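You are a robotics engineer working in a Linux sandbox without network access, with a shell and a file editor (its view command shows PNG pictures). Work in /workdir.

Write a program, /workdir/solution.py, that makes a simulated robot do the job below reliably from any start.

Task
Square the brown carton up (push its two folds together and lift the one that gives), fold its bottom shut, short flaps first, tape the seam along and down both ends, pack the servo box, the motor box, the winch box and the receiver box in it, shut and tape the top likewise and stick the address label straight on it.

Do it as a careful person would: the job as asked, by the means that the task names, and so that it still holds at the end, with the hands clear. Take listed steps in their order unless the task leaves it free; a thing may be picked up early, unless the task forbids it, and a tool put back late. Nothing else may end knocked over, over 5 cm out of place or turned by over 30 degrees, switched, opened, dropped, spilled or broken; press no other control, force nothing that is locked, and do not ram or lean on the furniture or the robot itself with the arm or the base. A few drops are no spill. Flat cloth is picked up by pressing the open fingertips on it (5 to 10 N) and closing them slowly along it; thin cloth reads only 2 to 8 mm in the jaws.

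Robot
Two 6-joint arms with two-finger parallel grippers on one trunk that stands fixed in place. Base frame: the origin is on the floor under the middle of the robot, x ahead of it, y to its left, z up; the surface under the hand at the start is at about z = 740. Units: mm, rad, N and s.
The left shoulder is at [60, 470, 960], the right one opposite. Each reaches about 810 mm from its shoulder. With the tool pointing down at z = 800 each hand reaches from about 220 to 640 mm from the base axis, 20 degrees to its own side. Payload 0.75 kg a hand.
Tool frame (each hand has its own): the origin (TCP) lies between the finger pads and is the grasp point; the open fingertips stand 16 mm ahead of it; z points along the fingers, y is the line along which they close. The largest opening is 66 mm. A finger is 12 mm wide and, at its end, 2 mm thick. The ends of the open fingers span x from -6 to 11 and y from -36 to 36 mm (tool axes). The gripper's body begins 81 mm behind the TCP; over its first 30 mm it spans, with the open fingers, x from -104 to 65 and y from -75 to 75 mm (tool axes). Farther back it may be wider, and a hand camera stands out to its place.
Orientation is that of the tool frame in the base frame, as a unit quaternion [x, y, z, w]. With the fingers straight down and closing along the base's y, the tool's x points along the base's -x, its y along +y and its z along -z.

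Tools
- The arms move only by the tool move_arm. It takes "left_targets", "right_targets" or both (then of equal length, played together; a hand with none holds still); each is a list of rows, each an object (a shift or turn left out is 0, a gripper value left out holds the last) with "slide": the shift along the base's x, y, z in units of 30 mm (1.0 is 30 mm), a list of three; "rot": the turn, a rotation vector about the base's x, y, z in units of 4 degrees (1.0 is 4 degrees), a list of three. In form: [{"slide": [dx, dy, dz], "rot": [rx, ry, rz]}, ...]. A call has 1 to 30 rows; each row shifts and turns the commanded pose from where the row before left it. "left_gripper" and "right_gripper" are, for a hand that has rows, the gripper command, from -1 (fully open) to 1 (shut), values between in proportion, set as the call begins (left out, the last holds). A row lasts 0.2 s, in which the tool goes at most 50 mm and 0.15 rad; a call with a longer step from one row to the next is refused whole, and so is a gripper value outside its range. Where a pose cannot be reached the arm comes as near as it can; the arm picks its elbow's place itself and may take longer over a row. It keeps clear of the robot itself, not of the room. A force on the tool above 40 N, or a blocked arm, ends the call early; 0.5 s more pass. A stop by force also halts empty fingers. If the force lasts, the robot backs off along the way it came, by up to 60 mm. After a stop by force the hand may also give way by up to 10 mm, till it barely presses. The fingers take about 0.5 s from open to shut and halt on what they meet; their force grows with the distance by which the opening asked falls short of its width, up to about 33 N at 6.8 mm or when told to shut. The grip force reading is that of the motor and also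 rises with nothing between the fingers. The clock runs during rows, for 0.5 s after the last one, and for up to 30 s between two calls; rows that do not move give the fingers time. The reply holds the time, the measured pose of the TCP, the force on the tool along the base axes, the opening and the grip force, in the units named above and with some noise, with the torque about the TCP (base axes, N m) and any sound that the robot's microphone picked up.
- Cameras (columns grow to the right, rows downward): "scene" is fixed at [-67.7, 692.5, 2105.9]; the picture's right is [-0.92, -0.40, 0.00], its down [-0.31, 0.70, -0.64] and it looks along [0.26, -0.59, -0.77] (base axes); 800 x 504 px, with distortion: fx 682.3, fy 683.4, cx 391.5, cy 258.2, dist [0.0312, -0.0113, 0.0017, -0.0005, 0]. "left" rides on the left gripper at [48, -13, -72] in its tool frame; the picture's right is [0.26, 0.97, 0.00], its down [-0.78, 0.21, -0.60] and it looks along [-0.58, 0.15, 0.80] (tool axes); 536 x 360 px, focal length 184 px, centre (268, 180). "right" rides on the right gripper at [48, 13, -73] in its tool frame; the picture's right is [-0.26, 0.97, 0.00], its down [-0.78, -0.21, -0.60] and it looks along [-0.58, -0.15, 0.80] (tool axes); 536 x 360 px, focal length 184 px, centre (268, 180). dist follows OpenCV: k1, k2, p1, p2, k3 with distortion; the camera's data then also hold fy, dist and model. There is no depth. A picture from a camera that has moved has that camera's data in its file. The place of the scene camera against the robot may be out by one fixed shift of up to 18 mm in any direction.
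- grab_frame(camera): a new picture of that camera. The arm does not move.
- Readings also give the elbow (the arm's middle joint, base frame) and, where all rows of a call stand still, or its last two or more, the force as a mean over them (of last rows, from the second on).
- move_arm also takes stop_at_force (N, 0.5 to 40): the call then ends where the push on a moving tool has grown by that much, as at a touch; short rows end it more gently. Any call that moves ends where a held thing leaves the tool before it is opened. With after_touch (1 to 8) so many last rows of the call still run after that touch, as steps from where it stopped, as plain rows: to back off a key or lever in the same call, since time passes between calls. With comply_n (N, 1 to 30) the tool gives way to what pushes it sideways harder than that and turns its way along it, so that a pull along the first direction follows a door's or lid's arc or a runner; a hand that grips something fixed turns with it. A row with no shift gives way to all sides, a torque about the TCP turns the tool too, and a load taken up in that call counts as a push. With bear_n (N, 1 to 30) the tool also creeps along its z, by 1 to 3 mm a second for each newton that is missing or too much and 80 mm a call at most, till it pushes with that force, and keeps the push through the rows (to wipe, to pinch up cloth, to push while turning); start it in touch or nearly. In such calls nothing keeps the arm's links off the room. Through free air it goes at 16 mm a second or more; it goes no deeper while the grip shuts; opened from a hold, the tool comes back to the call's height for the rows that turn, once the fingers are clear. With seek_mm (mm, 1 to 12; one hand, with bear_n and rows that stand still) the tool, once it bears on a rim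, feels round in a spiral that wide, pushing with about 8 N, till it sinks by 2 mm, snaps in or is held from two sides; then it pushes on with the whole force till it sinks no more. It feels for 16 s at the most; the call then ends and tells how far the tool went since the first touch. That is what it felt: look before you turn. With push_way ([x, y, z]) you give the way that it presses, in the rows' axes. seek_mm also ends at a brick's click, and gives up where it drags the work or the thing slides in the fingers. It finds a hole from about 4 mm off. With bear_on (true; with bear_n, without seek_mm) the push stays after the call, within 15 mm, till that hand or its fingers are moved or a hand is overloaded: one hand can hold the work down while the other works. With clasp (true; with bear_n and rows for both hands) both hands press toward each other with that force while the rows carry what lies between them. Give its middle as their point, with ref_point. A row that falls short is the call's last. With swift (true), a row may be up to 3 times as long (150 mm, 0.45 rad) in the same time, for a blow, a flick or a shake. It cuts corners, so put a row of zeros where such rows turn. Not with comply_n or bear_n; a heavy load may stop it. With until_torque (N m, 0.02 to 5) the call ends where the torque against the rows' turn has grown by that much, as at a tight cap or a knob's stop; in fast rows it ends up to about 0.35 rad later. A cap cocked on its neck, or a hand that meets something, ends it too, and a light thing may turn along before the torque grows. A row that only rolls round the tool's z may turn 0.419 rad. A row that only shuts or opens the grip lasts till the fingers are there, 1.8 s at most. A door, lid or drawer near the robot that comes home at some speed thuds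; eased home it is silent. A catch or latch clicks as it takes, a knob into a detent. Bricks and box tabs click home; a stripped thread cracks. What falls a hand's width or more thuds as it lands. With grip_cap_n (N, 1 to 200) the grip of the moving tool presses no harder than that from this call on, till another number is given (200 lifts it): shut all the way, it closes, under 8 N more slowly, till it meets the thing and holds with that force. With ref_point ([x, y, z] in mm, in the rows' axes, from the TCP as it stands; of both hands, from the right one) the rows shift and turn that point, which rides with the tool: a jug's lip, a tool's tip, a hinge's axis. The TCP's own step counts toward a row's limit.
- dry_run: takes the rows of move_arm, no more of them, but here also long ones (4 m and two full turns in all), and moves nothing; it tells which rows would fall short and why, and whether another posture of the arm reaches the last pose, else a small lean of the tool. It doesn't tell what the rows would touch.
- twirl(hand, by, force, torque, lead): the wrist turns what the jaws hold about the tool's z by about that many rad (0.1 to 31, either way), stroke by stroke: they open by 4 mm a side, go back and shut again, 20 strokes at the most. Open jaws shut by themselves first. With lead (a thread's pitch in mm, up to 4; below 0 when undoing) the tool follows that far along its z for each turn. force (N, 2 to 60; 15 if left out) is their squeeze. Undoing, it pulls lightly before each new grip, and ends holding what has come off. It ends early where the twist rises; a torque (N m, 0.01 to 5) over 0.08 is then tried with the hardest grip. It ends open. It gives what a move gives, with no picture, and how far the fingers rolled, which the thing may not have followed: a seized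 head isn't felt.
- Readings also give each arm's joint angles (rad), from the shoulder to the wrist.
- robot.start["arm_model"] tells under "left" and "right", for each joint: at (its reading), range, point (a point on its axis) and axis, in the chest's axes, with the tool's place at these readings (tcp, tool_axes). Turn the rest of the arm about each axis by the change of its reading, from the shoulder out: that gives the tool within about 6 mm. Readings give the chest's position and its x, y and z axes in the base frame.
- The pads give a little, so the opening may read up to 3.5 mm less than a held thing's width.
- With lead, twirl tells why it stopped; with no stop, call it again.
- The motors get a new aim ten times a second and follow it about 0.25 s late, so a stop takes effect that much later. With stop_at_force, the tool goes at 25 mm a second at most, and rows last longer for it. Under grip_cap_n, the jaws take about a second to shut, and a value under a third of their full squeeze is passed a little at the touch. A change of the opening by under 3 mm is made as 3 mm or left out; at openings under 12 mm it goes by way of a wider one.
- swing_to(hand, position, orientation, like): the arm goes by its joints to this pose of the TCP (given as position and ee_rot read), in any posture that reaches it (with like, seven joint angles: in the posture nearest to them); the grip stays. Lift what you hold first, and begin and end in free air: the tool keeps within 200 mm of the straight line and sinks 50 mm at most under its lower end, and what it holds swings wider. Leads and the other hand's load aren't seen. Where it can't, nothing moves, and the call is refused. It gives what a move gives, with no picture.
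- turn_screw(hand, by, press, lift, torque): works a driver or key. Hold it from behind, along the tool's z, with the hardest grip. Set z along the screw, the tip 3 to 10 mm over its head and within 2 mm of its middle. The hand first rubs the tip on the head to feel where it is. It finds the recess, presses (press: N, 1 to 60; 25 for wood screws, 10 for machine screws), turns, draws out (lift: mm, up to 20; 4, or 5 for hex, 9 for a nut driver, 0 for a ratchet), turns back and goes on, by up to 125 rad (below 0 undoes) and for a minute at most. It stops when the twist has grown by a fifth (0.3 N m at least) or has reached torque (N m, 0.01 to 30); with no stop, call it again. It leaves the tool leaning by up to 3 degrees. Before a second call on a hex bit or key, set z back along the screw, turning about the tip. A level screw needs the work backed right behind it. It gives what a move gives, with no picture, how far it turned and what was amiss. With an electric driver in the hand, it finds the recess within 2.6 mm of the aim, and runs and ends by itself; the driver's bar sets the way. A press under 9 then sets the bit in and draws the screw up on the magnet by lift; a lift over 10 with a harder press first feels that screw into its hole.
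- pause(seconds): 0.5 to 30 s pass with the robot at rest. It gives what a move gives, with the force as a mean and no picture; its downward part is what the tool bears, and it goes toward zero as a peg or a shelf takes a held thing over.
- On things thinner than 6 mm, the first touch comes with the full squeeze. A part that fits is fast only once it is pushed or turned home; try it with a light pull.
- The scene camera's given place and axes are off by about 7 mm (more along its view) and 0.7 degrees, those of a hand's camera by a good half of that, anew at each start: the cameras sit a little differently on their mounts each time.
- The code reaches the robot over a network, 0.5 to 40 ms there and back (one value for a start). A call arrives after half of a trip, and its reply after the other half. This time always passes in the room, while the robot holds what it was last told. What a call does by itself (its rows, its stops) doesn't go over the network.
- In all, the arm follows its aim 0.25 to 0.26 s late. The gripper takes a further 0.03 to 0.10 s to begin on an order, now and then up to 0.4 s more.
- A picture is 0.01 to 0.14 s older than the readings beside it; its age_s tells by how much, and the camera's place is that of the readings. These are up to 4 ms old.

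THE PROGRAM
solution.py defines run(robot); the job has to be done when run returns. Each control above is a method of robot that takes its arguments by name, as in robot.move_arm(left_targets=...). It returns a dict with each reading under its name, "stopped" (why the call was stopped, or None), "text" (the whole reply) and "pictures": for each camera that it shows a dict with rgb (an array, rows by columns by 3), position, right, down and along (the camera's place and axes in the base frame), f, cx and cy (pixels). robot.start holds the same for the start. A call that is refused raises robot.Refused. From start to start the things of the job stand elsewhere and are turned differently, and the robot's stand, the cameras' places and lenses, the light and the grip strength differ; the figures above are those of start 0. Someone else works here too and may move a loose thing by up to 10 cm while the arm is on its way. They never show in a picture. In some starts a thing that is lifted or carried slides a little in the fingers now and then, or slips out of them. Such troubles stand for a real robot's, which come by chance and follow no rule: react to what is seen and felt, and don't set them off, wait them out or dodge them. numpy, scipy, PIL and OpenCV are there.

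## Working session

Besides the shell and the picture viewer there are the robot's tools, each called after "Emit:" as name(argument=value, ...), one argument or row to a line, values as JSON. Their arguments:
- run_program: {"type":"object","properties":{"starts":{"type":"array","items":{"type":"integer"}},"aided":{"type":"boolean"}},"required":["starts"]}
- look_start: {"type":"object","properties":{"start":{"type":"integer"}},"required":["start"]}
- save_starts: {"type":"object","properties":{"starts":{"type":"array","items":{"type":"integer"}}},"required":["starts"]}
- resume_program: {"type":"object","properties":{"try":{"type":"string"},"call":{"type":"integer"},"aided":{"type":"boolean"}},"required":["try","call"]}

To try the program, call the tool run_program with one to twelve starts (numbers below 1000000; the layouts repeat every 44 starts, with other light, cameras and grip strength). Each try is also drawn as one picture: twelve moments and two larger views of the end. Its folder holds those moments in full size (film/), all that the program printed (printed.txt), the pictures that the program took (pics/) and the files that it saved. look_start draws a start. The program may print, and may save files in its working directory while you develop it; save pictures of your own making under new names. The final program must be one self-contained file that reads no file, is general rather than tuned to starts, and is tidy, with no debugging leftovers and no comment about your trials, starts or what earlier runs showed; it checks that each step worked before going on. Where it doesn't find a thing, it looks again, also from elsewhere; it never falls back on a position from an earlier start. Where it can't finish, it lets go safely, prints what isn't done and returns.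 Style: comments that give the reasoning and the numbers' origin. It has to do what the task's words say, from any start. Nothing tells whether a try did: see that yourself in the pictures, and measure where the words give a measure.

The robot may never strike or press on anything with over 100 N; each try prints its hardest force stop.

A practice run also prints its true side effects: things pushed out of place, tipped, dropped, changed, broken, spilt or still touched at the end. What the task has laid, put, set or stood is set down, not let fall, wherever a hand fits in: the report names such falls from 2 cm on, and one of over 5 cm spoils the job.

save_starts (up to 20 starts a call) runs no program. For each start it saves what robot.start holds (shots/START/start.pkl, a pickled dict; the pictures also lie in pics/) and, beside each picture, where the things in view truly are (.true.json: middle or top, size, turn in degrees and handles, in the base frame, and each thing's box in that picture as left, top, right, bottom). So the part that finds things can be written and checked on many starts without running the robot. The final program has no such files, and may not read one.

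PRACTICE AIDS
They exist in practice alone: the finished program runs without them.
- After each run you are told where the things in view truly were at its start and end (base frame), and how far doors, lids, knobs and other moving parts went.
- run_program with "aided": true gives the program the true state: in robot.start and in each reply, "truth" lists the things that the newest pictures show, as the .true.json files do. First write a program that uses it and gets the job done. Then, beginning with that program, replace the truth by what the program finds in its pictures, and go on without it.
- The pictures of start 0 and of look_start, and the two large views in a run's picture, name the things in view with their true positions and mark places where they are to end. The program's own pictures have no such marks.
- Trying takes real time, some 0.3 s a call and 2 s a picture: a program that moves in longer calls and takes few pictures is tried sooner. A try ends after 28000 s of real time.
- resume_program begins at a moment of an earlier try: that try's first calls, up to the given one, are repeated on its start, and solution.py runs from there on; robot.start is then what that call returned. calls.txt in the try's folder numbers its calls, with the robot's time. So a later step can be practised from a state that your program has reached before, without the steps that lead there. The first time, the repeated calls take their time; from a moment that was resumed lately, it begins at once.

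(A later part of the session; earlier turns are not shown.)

View /workdir/v/a.png

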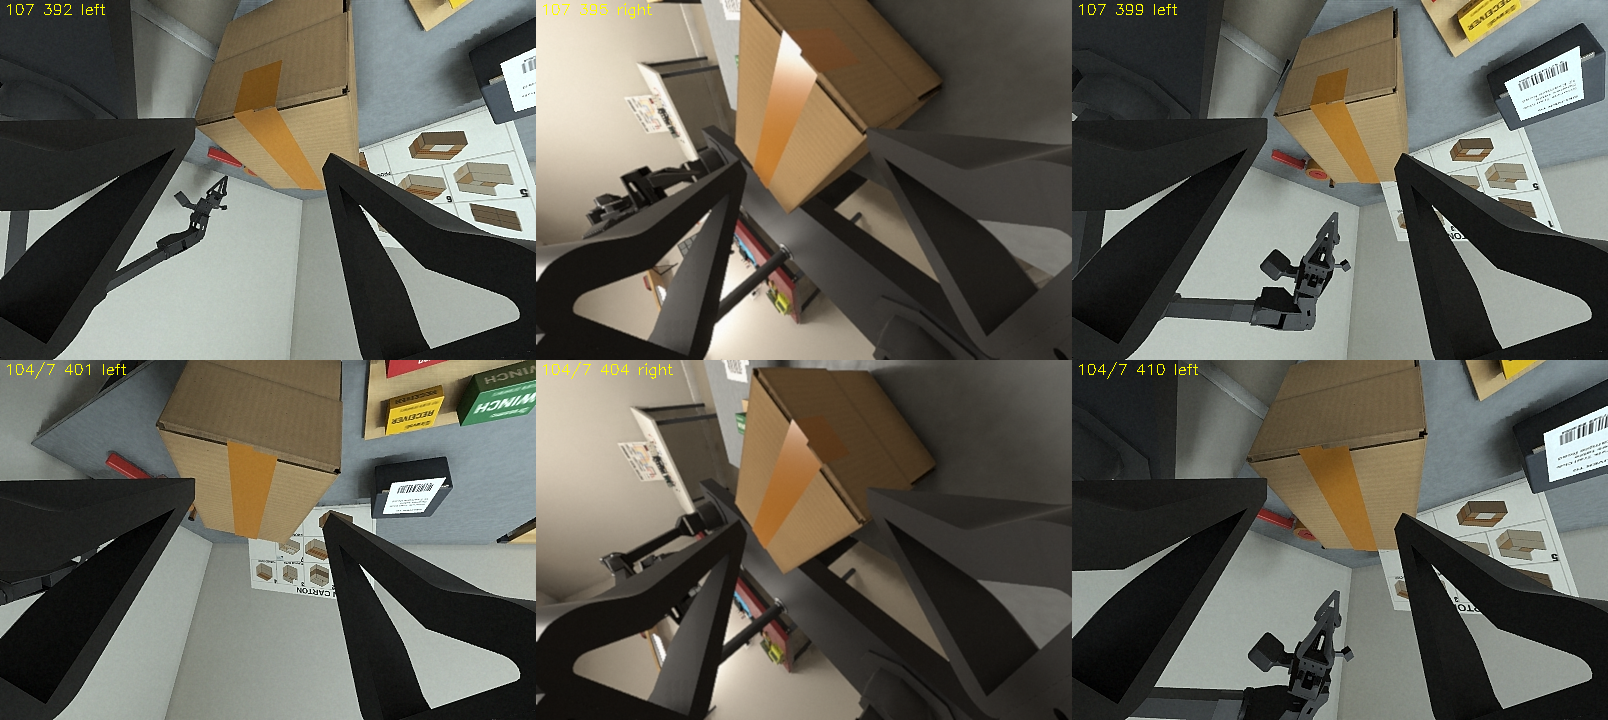

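```bash
cd /workdir; ls; wc -l src/*.py
```

```text
am.pkl
am.py
am2.pkl
am2.py
am3.py
build.sh
cl.py
dev.sh
ed.py
g1.py
g2.py
g3.py
lay.py
lg.py
m5.py
m7.py
mk.sh
mock.py
mont.py
offs.pkl
old
pics
poses.pkl
runs
short.sh
shots
solution.py
src
start0
survey.pkl
t1.py
t10.py
t11.py
t12.py
t13.py
t14.py
t15.py
t16.py
t17.py
t18.py
t19.py
t2.py
t20.py
t21.py
t22.py
t23.py
t24.py
t25.py
t26.py
t27.py
t28.py
t29.py
t3.py
t30.py
t31.py
t4.py
t5.py
t6.py
t7.py
t8.py
t9.py
v
vw.py
wr.sh
zoom.py
    42 src/dv.py
   179 src/lib.py
   190 src/p1_geom.py
   221 src/p2_arm.py
   138 src/p3_room.py
   201 src/p4_plan.py
   338 src/p5_eye.py
   196 src/p6_things.py
   297 src/p7_know.py
   965 src/p8_steps.py
   154 src/p9_run.py
    19 src/vis0.py
  2940 total
```

```bash
cd /workdir; sed -n 1,520p src/p8_steps.py
```

```text
# ---------------------------------------------------------------- places for the work

TURNING_YAW = 10 * RAD       # its ends then point at the two hands
WORK_YAW = 52 * RAD          # the left hand can then hold the carton while the gun goes down either end
PACKING_YAW = 85 * RAD


def work_place(job):
    """Where the carton is shut: as near to the left arm as board and feeder allow.

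    It keeps about as far from the table's edge as the board does, 30 mm from the robot's stand, and
    with its flaps within the right arm's reach. The hand must fit beside the gun.
    """
    room, (x, y, _) = Blocks(job.room(without=GOODS)), job.home['board'].p
    x = np.clip(x + 5, 352, 425)
    for y in np.arange(min(y - 200, max(-140, job.home['tape gun'].p[1] + 270)), -400, -5):
        K = Carton.standing((x, y), WORK_YAW, 'bottom').rim
        outline = [(*K([u * 124, v * 87, 0])[:2], z, 0) for u in (-1, 0, 1) for v in (-1, 0, 1) for z in (TABLE + 5, TABLE + 70)]
        if room.clearance(np.array(outline)) > 22:
            return vec(x, y)
    raise Trouble('there is no free place for the carton')


def tipping_place(job):
    """Unsquared, the carton is 300 mm long."""
    x, y = work_place(job)
    return vec(x, min(y, job.places['board'].p[1] - 290))


def turning_place(job):
    """With its ends toward the two arms, the carton keeps 40 mm from the board and leaves the hand room by the gun."""
    return vec(job.home['board'].p[0] + 40, min(job.places['board'].p[1] - 272, max(-115, job.places['tape gun'].p[1] + 300)))


def packing_place(job):
    """Side on and well to the right of the board, so that a box can be put down between the two."""
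    return vec(min(job.home['board'].p[0] + 5, 430), max(job.places['tape gun'].p[1] + 205, min(job.places['board'].p[1] - 420, -255)))


# ---------------------------------------------------------------- squaring the carton up

def under_fold(angle, lead, below):
    """A finger's place (y, z) under the right fold, which turns about the front wall's edge."""
    return -LONG / 2 + lead - WIDE * np.cos(angle * RAD), WIDE * np.sin(angle * RAD) - below


def stand_at_folds(job, plans, places, enough):
    """Brings a hand over each fold, at the best of these places along them, and lets the left one down.

    Its fingertips stand on the table, or the carton would slip under them.
    """
    both = max(possible(plans, places), key=lambda both: min(enough, both[0].room, both[1].room))
    stop, path = job.confirm('carton', *map(job.enter, both))
    job.body.go(job.left, stop[1], step=10, within=2)
    return job.touch(job.left), path


@patient
def crack_carton(job, force, skew):
    """Pushes the flat carton's folds together and lifts the right one till the walls have given.

    The push opens it only by the 3 mm that its line lies above the lower creases. So the fingers
    stand upright, where they meet both layers, and rock through that. The right ones lean along
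    the fold, so that one corner of them leads.
    """
    body, left, right = job.body, job.left, job.right
    C = job.carton.pose
    way = C.R[:, 1]
    body.hands({left: 0, right: 0})
    # Angle of the walls, lean of the tool and push in N.
    steps = ((1.2, -2, force), (7, 6, force), (16, 8, 0.6 * force), (29, 8, 6), (42, 8, 2), (55, 8, 2))
    ajar = job.carton.shear / RAD - 2
    risen = Carton(C, 52 * RAD).blocks()

    def plans(x):
        stops = [[placed(TIP, R, C([x, y, z])) for y, z in ((136, 35), (135, 5), (124, 5))]
                 for R in leans((-60, -75, -90), (12, 18, 24), (0, 150, 180, 210), C.R)]
        pushes = [[placed(TIP, C.R @ rx((across + skew) * RAD) @ ry(along * RAD) @ DOWN @ rz(roll),
                          C([np.clip(x, -34, 34), y, z]))
                   for across, (y, z) in [(-2, (-306, 30)), (-2, (-305, 5))]
                   + [(across, under_fold(max(a, ajar), 4, 1.5 + a / 6)) for a, across, _ in steps]]
                  for along in (-15, 15) for roll in (0, np.pi)]
        return job.plan(left, stops, job.room() + risen), job.plan(right, pushes)

    stop, path = stand_at_folds(job, plans, (-34, 0, -64, 34), 8)
    # Landed on the fold, the left fingers would hold it shut. So they come from the side, and push the carton
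    # on till it is 45 mm from the board.
    spare = Blocks([job.block('board')]).clearance(np.array([[*stop(TIP), 0]])) + C.local(stop(TIP))[1] - 124
    body.push(left, [stop.shifted(way * (128 - np.clip(45 - spare, 5, 30) - C.local(stop(TIP))[1]))], step=2.5,
              bear_n=3, push_way=[0, 0, -1])
    stop = job.touch(left)
    slid = Pose(way * min(0, C.local(stop(TIP))[1] - 128))
    job.carton = job.carton.moved(slid)
    path, = job.confirm('carton', Plan(right, [slid @ pose for pose in path], None, 0))
    body.go(right, *path[:2], step=10, within=2)
    lift = Z * (job.touch(right).p[2] - path[1].p[2] + 5)
    pushes = [right.braced(pose.shifted(lift), way * s[2]) for pose, s in zip(path[2:], steps)]
    # The left arm is not led, and soon left alone: stretched out, it would read its own friction as a force of 25 N.
    body.move({left: [left.braced(stop, -way * s[2], standing=True) for s in steps[:3]], right: pushes[:3]},
              press=body.arms, unled=[left], step=4)
    body.move({right: pushes[3:]}, press=[right], step=5)
    body.go(right, *[pose.shifted(-way * 4) for pose in path[6:3:-1]], path[1].shifted(Z * 25), path[0].shifted(Z * 40), step=10)
    retreat(body, left, way * 14 + Z * 4, -90 * stop.R[:, 2])
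    job.carton = job.carton.sheared(12 * RAD)


@patient
def open_carton(job):
    """Lifts the right fold of the cracked carton up and over, well past square."""
    body, left, right = job.body, job.left, job.right
    C, shear = job.carton.pose, job.carton.shear / RAD
    body.hands({left: 0, right: OPEN})
    first = under_fold(shear, -16, min(10, 3 * shear - 4))
    rise = [under_fold(a, 14, min(14, a)) for a in np.linspace(shear, 70, 7)]
    # Creases spring back to 0.4 of their largest fold. On the way over, the carton is slid to the
    # right, to keep its left wall off the goods.
    over = [under_fold(a, slid - CARD / np.sin(a * RAD) + 18 / np.tan(a * RAD), below)
            for a, slid, below in ((90, 11, 14), (98, 8, 15), (108, 5, 16), (134, -35, 10),
                                   (120, -35, 18), (105, -35, 16), (92, -35, 12), (90, -36, 2))]
    risen = Carton(C, 88 * RAD).blocks()

    def plans(x):
        stops = [[placed(TIP, R, C([x, y, z])) for y, z in ((134, 35), (130, 7))]
                 for R in leans((-75, -90, -105), (30, 35, 42), (30, 120, 150, 180, 210), C.R)]
        pushes = [[placed(TIP - Y * OPEN / 2 * np.sign(R[1, 1]), R, C([np.clip(x, -34, 34), y, z]))
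                   for y, z in [np.add(first, (-3, 35)), first] + rise + over]
                  for R in (C.R @ rx(20 * RAD) @ ry(along * RAD) @ DOWN @ rz(roll)
                            for along in (0, -15, 15, -28) for roll in (0, np.pi))]
        return job.plan(left, stops, job.room() + risen), job.plan(right, pushes)

    stop, path = stand_at_folds(job, plans, (-34, 0, 34, -64, 64, -74), 10)
    body.go(right, path[1], step=10, within=2)
    body.push(right, path[2:10], step=6)
    # The other finger now presses on top, so that the table's friction can take the left hand's place.
    job.touch(right)
    job.bear(right, 16)
    retreat(body, left, -50 * stop.R[:, 2], C.R @ vec(0, 120, 130))
    body.push(right, path[10:12], step=7, bear_n=10, push_way=[0, 0, -1])
    body.push(right, path[12:13], step=7)
    body.push(right, path[13:15], step=7)
    body.push(right, path[15:], step=3)
    job.lift_off(right, C.R @ vec(0, -14, -20))
    retreat(body, right, Z * 60)
    job.carton = job.carton.sheared(77 * RAD).moved(Pose(-52 * C.R[:, 1]))


def tumbled(carton, edge, away, place, yaw, steps):
    """The carton as it tips `away` over an edge on the table, while it is dragged to a place and yaw.

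    A step is the angle that it has tipped by, the part of the drag that is done, and the edge's height.
    """
    def moved(shift, angle, part, lift=0):
        R = rz(part * carton.swing_to(yaw)) @ turn(np.cross(Z, away) * angle * RAD)
        return carton.moved(placed(edge, R, edge + part * shift + Z * lift))

    shift = np.r_[place - moved(0, 90, 1).middle[:2], 0]
    return [moved(shift, *step) for step in steps]


def pinch_flaps(job, *arms):
    """A flap between the shut jaws reads 2 mm."""
    job.body.hands({arm: 0 for arm in arms})
    if min(arm.width for arm in arms) < 1:
        raise Trouble('a flap is not in the jaws')


def leave_flaps(job, *arms):
    job.body.hands({arm: 50 for arm in arms})
    for arm in arms:
        retreat(job.body, arm, -70 * arm.pose.R[:, 2])


@patient
def tip_up(job, end, place, yaw):
    """Takes the lying carton by the upper flap of that end, and stands it on the other end."""
    body, right = job.body, job.right
    carton = job.carton
    away = carton.pose.R[:, 0] * (1 if end == 'bottom' else -1)
    low = Pose(vec(*carton.middle[:2], TABLE), frame(Z, x=away))
    edge = low([HIGH / 2 + (FLAP if end == 'bottom' else CARD), 0, 0])
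    # At about 55 degrees the edge is right under the hand and would jam if it dragged, so there it is lifted.
    way = tumbled(carton, edge, low.R[:, 0], place, yaw,
                  ((25, 0.05), (38, 0.3, 6), (50, 0.75, 14), (55, 1, 14), (58, 1, 2), (70, 1, 1), (80, 1), (90, 1)))
    # The flap is taken in line with the carton's weight. It is bent up, as the hand cannot lie level.
    crease = low @ Pose((-HIGH / 2, 0, WIDE * np.sin(carton.shear) + CARD / 2))
    paths = []
    for R in leans((0, 15, 30, 45, -15, -30), [90], (90, 270)):
        grip = Pose((-60, 0, 0), R)
        first = crease @ Pose(R=ry(27 * RAD)) @ grip
        paths.append([(first @ Pose((0, 0, -50))).shifted(-Z * 14), first.shifted(-Z * 14), first]
                     + [step.pose @ carton.pose.inv() @ crease @ grip for step in way])
    body.hands({right: 60})
    path, = job.confirm('carton', job.reach(right, paths))
    body.go(right, path[1], step=10, within=2)
    body.go(right, path[2], step=4, grips={right: 0}, rest=2)
    pinch_flaps(job, right)
    job.carton = Carton.standing(place, way[-1].yaw, end, job.carton.shear, carton.folds)
    body.carry(right, path[3:], within=None, step=12)
    leave_flaps(job, right)


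def sliding(carton, place, yaw, shear):
    """The standing carton on its way to a place, yaw and shear."""
    middle, shift = carton.middle, np.r_[place - carton.middle[:2], 0]
    return [carton.sheared(carton.shear + t * (shear - carton.shear))
            .moved(placed(middle, rz(t * carton.swing_to(yaw)), middle + t * shift)) for t in (0, 0.33, 0.67, 1)]


def flap_paths(way, flap, spot, skews, bends=(0,)):
    """A hand's ways on to a spot of an upright flap, which it may bend outward, and on with the cartons of `way`."""
    paths = []
    for bent, skew, face in product(bends, skews, (Z, -Z)):
        grip = Pose((*spot, 0), frame(rz(skew * RAD) @ -X, y=face))
        poses = [carton.folded({flap: -bent * RAD} if bent else {}).plate(flap) @ grip for carton in way]
        over = Pose(way[0].plate(flap)(grip.p), poses[0].R)
        paths.append([over @ Pose((0, 0, spot[0] - FLAP - 32)), over] + poses)
    return paths


@patient
def draw_square(job, place, yaw):
    """Each hand pinches a short flap toward a blunt corner; they draw the carton to its place, and a little past square.

    The right hand then bends its flap in and keeps hold of it.
    """
    body, way = job.body, sliding(job.carton, place, yaw, 95 * RAD)
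    near, far = job.carton.upper_flaps[:2]
    way += [way[-1].folded({far: a * RAD}) for a in (20, 40)]
    body.hands({job.left: OPEN, job.right: 50})
    # The right hand passes between the long flaps only with its camera on the near side. The left cannot reach that far upright.
    right, left = job.confirm('carton', job.reach(job.right, flap_paths(way, far, (68, -30), (10, 4))[::2]),
                              job.reach(job.left, flap_paths(way[:4], near, (48, -46), (0, -12, 12), (22, 33, 44))))
    body.go(job.right, right[1], step=12, within=2.5)
    body.go(job.left, left[1], step=12, within=3)
    body.move({job.left: left[2:3], job.right: right[2:3]}, step=7, grips=dict.fromkeys(body.arms, 0), rest=2)
    pinch_flaps(job, *body.arms)
    job.carton = way[3]
    body.move({job.left: left[3:], job.right: right[3:6]}, step=6)
    body.move({job.left: left[-1:], job.right: right[5:]}, step=7)
    # The left flap keeps half of the bend that it was taken with.
    job.carton = way[-1].folded({near: np.arcsin(job.carton.plate(near).R[:, 2] @ left[-1].R[:, 2]) / -2})
    leave_flaps(job, job.left)
    return right[-2]


@patient
def crease_short(job):
    """The left hand pushes its short flap right in, in line with the right hand's hold.

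    The push would let the walls swing back, so the fingertips also rub the flap the other way.
    """
    K, flap = job.carton.rim, job.carton.upper_flaps[0]
    job.body.hands({job.left: 0})
    push, = job.confirm('carton', short_push(job, K.local(job.right.pose.p)[1], 24))
    job.body.push(job.left, push[1:], step=7)
    leave_short(job)
    job.carton = job.carton.folded({flap: 35 * RAD})


def square_up(job, place, yaw):
    """The carton would spring back at the next touch. Short flaps that lean in between the long ones keep it square."""
    eased = draw_square(job, place, yaw)
    job.find('carton', [job.left])
    crease_short(job)
    job.body.go(job.right, eased, step=7)
    leave_flaps(job, job.right)
    job.carton = job.carton.folded({job.carton.upper_flaps[1]: 25 * RAD})


@patient
def shift_carton(job, place, yaw):
    """Slides the open, standing carton to a place, by a flap."""
    carton, right = job.carton, job.right
    # The flap has about 3 degrees of play in the jaws.
    way = sliding(carton, place, yaw + np.clip(carton.swing_to(yaw), -3 * RAD, 3 * RAD), carton.shear)
    job.body.hands({right: 44})
    path, = job.confirm('carton', job.reach(right, [path for flap in carton.upper_flaps if carton.fold(flap) < 35
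                                                    for path in flap_paths(way, flap, (60, 0), (0, -20, 20, -40, 40))]))
    job.body.go(right, path[1], step=12, within=2)
    pinch_flaps(job, right)
    job.carton = way[-1]
    job.body.carry(right, path[3:], step=12)
    leave_flaps(job, right)


# ---------------------------------------------------------------- folding an end shut

def on_short(side, angle, reach, along, off=3.0):
    """A point `off` outside a short flap that is folded by `angle`, in the rim's frame."""
    c, s = np.cos(angle * RAD), np.sin(angle * RAD)
    return vec(side * (LONG / 2 - reach * s + off * c), along, -CARD + reach * c + off * s)


def on_long(side, angle, reach, along, off=3.0):
    c, s = np.cos(angle * RAD), np.sin(angle * RAD)
    return vec(along, side * (WIDE / 2 - reach * s + off * c), reach * c + off * s)


def folding(job, flap):
    """A flap's angles, from where it is to right in."""
    return np.linspace(min(job.carton.fold(flap), 60), 91, 7)


def short_push(job, line, drift=0):
    """Brings the left hand before the short flap on its side, to push it in along a line of the rim's frame."""
    K, shorts = job.carton.rim, job.carton.upper_flaps[:2]
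    angles = folding(job, shorts[0])
    points = [on_short(-1, angles[0], 64, line, 45)] + [on_short(-1, a, 64 - a / 7, line + drift * min(1, k / 4))
                                                        for k, a in enumerate(angles)]
    return job.reach(job.left, [[placed(TIP, R, K(point)) for point in points]
                                for R in leans((0, -12, -25), (45, 55, 65, 72), (0, 90, 180, 270), K.R)],
                     job.room() + job.carton.blocks(shorts))


def leave_short(job):
    K = job.carton.rim
    retreat(job.body, job.left, K.R @ vec(-15, 0, 20), K.R @ vec(-90, 0, 40), step=14)


@patient
def fold_shorts(job):
    """Pushes the short flaps against each other, and leaves the right jaws as a wedge between their edges.

    Every flap springs back when let go, and the carton slides at a touch. So each push has a
    counter-push, and each flap is held till the next one lies on it.
    """
    body, left, right = job.body, job.left, job.right
    shorts = job.carton.upper_flaps[:2]
    angles = folding(job, shorts[1])
    body.hands({left: 0, right: OPEN})
    line = -9      # as far from the first long flap as the hand's camera allows

    def pose(point, finger=0, tilt=0):
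        K = job.carton.rim
        return placed(TIP - Y * finger, K.R @ rx(tilt * RAD) @ frame(-Z, x=-Y), K(point))

    paths = [[pose(on_short(1, a, reach, line, off), 34, tilt * max(0, 1 - a / 60))
              for a, reach, off in [(angles[0], 110, 30), (angles[0], 68, 30)] + [(a, 68 + a / 15, 3) for a in angles]]
             for tilt in (0, 15, 25)]
    wedge, push = job.confirm('carton', job.reach(right, paths), short_push(job, line))
    body.go(right, wedge[1], step=12, within=2)
    body.move({left: push[1:], right: wedge[2:]}, step=7)
    job.carton = job.carton.folded({flap: np.pi / 2 for flap in shorts})
    # The weaker flap has given first, and the carton has slid that way.
    match = job.track('carton', job.glance('carton'))
    x, _, z = job.carton.rim.local(left.pose(TIP))
    if match.refuted or not -100 < x < -40 or z > 16:
        raise Trouble('the carton has slid from under the fingers')
    body.go(right, *[pose((x, line, z)) for x, z in ((2, -6), (0, -15), (0, -23))], step=5)
    leave_short(job)


@patient
def fold_first_long(job):
    """A push would only slide the carton, so the left hand takes the flap by its end, turns it in and keeps hold."""
    body, left, right = job.body, job.left, job.right
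    flap = job.carton.upper_flaps[2]
    way = sliding(job.carton, work_place(job), WORK_YAW, job.carton.shear)

    def plans(most):
        steps = [carton.rim @ Pose((0, WIDE / 2, 0), rx(max(a, carton.fold(flap)) * RAD))
                 for carton, a in zip(way[:1] * 2 + way + way[-1:], (-30, 19, *np.linspace(38, most, 4), 0.56 * most))]
        grips = [Pose((8 - LONG / 2, 0, 68), ry(slant * RAD) @ frame(X, y=face)) for slant in (0, 12, 24, 36) for face in (Y, -Y)]
        return job.plan(left, [[steps[0] @ grip @ Pose((0, 0, -48))] + [step @ grip for step in steps] for grip in grips]), most

    # From 38 degrees on it holds the short flaps, and the carton is drawn back to its place. At 68 the lower
    # finger meets them; next to the stand the hand cannot go that far.
    body.hands({left: 36})
    plan, most = max(possible(plans, (68, 58, 50, 44)), key=lambda found: min(found[0].room, 2))
    path, = job.confirm('carton', job.enter(plan))
    body.go(left, path[1], step=8, within=2)
    pinch_flaps(job, left)
    body.push(left, path[2:4], step=7)
    if right.pose.p[2] < job.carton.rim.p[2] + 20:
        body.go(right, right.pose.shifted(Z * 140), step=15, grips={right: 56})
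    body.push(left, path[4:-1], step=7)
    job.carton = way[-1].folded({flap: (most - 3) * RAD})
    return path[-1]


@patient
def fold_second_long(job):
    """The upper right finger folds the last flap and stays on it; the lower one backs the wall."""
    body, right = job.body, job.right
    K, flap = job.carton.rim, job.carton.upper_flaps[3]
    angles, paths = folding(job, flap), []
    for R in leans((90, 105, 120), (35, 45), (90, 270), K.R):
        across = R[:, 1] * np.sign(R[2, 1]) * OPEN
        last = across @ K.R[:, 1] - CARD
        # The lower finger passes the crease 12 mm off, or it would land on it, and only then comes in to the wall.
        reaches = np.interp(angles, (0, 45, 75, 91), (70, last + 4, last - 9, last))
        points = [on_long(-1, angles[0], reaches[0] - 4, -45, 35)] + [on_long(-1, a, r, -45) for a, r in zip(angles, reaches)]
        paths.append([placed(TIP, R, K(point) - across / 2) for point in points])
    body.hands({right: OPEN})
    path, = job.confirm('carton', job.reach(right, paths, job.room() + job.carton.blocks([flap])))
    body.push(right, path[1:5], step=7)
    body.push(right, path[5:], step=7)
    job.bear(right, 14)
    job.carton = job.carton.folded({flap: np.pi / 2})


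@patient
def hold_seam(job):
    """One left finger folds the first long flap right down; the other lands on the second one."""
    body, left, right = job.body, job.left, job.right
    K, flap = job.carton.rim, job.carton.upper_flaps[2]
    angles, paths = folding(job, flap), []
    for R in leans((0, -12, -24), (35, 45, 55, 65), (0, 180), K.R):
        across = R[:, 1] * np.sign(R[:, 1] @ K.R[:, 1]) * 62
        x = -97 + across @ K.R[:, 0]
        points = [on_long(1, angles[0], 66, x, 24)] + [on_long(1, a, np.interp(a, (30, 91), (68, 56)), x, 5) for a in angles]
        paths.append([placed(TIP, R, K(point) - across / 2) for point in points])
    body.hands({left: 60})
    hold, = job.confirm('carton', job.reach(left, paths, job.room() + job.carton.blocks([flap])))
    body.push(left, hold[1:], step=7)
    job.bear(left, 19)
    if right.bearing:
        job.lift_off(right, K.R[:, 1] * -14)
        retreat(body, right, K.R @ vec(30, -40, 80))
    job.carton = job.carton.folded({flap: np.pi / 2})


def fold_shut(job):
    """Short flaps first, then the long ones; the left hand stays on the seam."""
    def check(free, *least):
        job.find('carton', [free])
        if any(job.carton.fold(flap) < angle for flap, angle in zip(job.carton.upper_flaps[2:], least)):
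            raise Trouble('a flap has not stayed down')

    first, second = job.carton.upper_flaps[2:]
    if max(job.carton.fold(first), job.carton.fold(second)) < 22:
        fold_shorts(job)
    if min(job.carton.fold(first), job.carton.fold(second)) < 80:
        eased = fold_first_long(job)
        check(job.right, 33)
        fold_second_long(job)
        job.body.go(job.left, eased, step=7)
        leave_flaps(job, job.left)
        job.carton = job.carton.folded({first: 0.55 * job.carton.folds[first]})
        check(job.left, 0, 75)
    hold_seam(job)
    check(job.right, 80, 80)


# ---------------------------------------------------------------- taping

ROLLER = vec(141.5, -50.5, 0)
GUN_BALLS = np.array([(x, -18, 0, 22) for x in (-135, -100, -65, -30)]
                     + [(40, 7, 0, 58), (100, -40, 0, 30), (135, -45, 0, 28)], float)
SLANT, TWIST = 12, 8.0
END, TOP = LONG / 2 + CARD + 12, 14.5      # where the roller's middle is when it touches an end wall or the top


def gun_grip(slant, cant=0):
    """At the root of the handle, next to the gun's weight. The fingers meet its lower edges, and it swivels about these.

    With the fingers slanted away from the roller, the wrist stays well bent along the seam.
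    """
    return placed((2, 0, 12), rx(cant * RAD) @ ry(slant * RAD) @ DOWN @ rz(np.pi), (-47.5, -18.7, -14))


def gun_way(job, gun, held):
    """The ways up with the lying gun and down again; `held` is the hand's pose on the gun in the air.

    Lifted flat, the gun would swivel in the jaws under its weight. So it is first rolled on to its
    edge, with its nose on the table, which also sets the slant. The wrist is already turned over as
    for taping; it reaches the handle only with the fingers pointing forward.
    """
    right, nose = job.right, ROLLER - (0, 12, 26)
    room, loaded = Blocks(job.carton.blocks() + [job.wall]), right.holding(GUN_BALLS, held.inv())
    for aside, cant, slant, yaw, drag in product((25, 65, 105), (0, 4, 8, 12), (-12, -20, -5), (-25, -40), (0, 70, 140)):
        grip = gun @ gun_grip(slant, cant)
        way = [grip @ Pose((0, 0, -60)), grip]
        for roll, moved, slanted in ((cant, 0, 0), (20, 0.3, 0.1), (35, 0.7, 0.5), (46, 1, 1), (58, 1, 1)):
            R = rz(moved * (yaw * RAD - gun.yaw)) @ gun.R @ ry(4 * moved * RAD) @ rx(roll * RAD)
            hand = gun_grip(slant).toward(held, slanted)
            at = vec(*grip.p[:2], TABLE + 3) + moved * vec(-drag, aside, 0) + Z * (R @ (hand.p - nose))[2]
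            way.append(Pose(at, R @ hand.R))
        way.append(way[-1].shifted(Z * 130))
        track = right.traced(right.inverse(way[0])[1], between(way))
        if (track and min(map(joint_room, track)) > 0.12 and max(q[4] for q in track) < -0.4 and min(map(right.slack, way)) > 18
                and min(room.clearance(loaded.balls(q)) for q in track[3:]) > -job.leeway):
            return Plan(right, way, track[0], 0), Plan(right, way[::-1], track[-1], 0)
    raise Trouble('the right hand does not reach the tape gun')


def gun_at(job, place):
    return max(np.divide(job.pose('tape gun').gap(place), (25, 15 * RAD))) < 1


@patient
def take_gun(job):
    body, right, gun = job.body, job.right, job.pose('tape gun')
    body.hands({right: OPEN})
    path, = job.confirm('tape gun', job.enter(gun_way(job, gun, gun_grip(SLANT))[0]))
    body.go(right, path[1], step=10, within=2, grips={right: 56})
    body.go(right, path[2], step=3, grips={right: 0}, rest=3)
    if not 17 < right.width < 27:
        raise Trouble('the tape gun is not in the jaws')
    # Its place stays the same from strip to strip, unless someone has moved it.
    job.origin.setdefault('tape gun', job.home['tape gun'] if gun_at(job, job.home['tape gun']) else job.pose('tape gun'))
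    job.take('tape gun', right, GUN_BALLS, gun_grip(SLANT).inv())
    body.carry(right, path[3:-1], step=7)
    body.carry(right, path[-1:], step=12)
    job.track('tape gun', job.glance('tape gun'), 10)


def put_gun_back(job):
    """Sets the gun down the way that it was taken up. It may have slid in the jaws, so it is looked at on the way."""
    body, right, place = job.body, job.right, job.origin['tape gun']
    for _ in range(2):
        job.track('tape gun', job.glance('tape gun'), 10)
        path = job.enter(gun_way(job, place, job.held['tape gun'][1].inv())[1]).path
    body.carry(right, path[1:2], step=10)
    body.push(right, path[2:-2], step=7)
    body.go(right, path[-2], step=2, grips={right: 40}, rest=2)
    job.leave('tape gun', place)
    body.go(right, path[-1].shifted(Z * 30), step=12, grips={right: 56})
```

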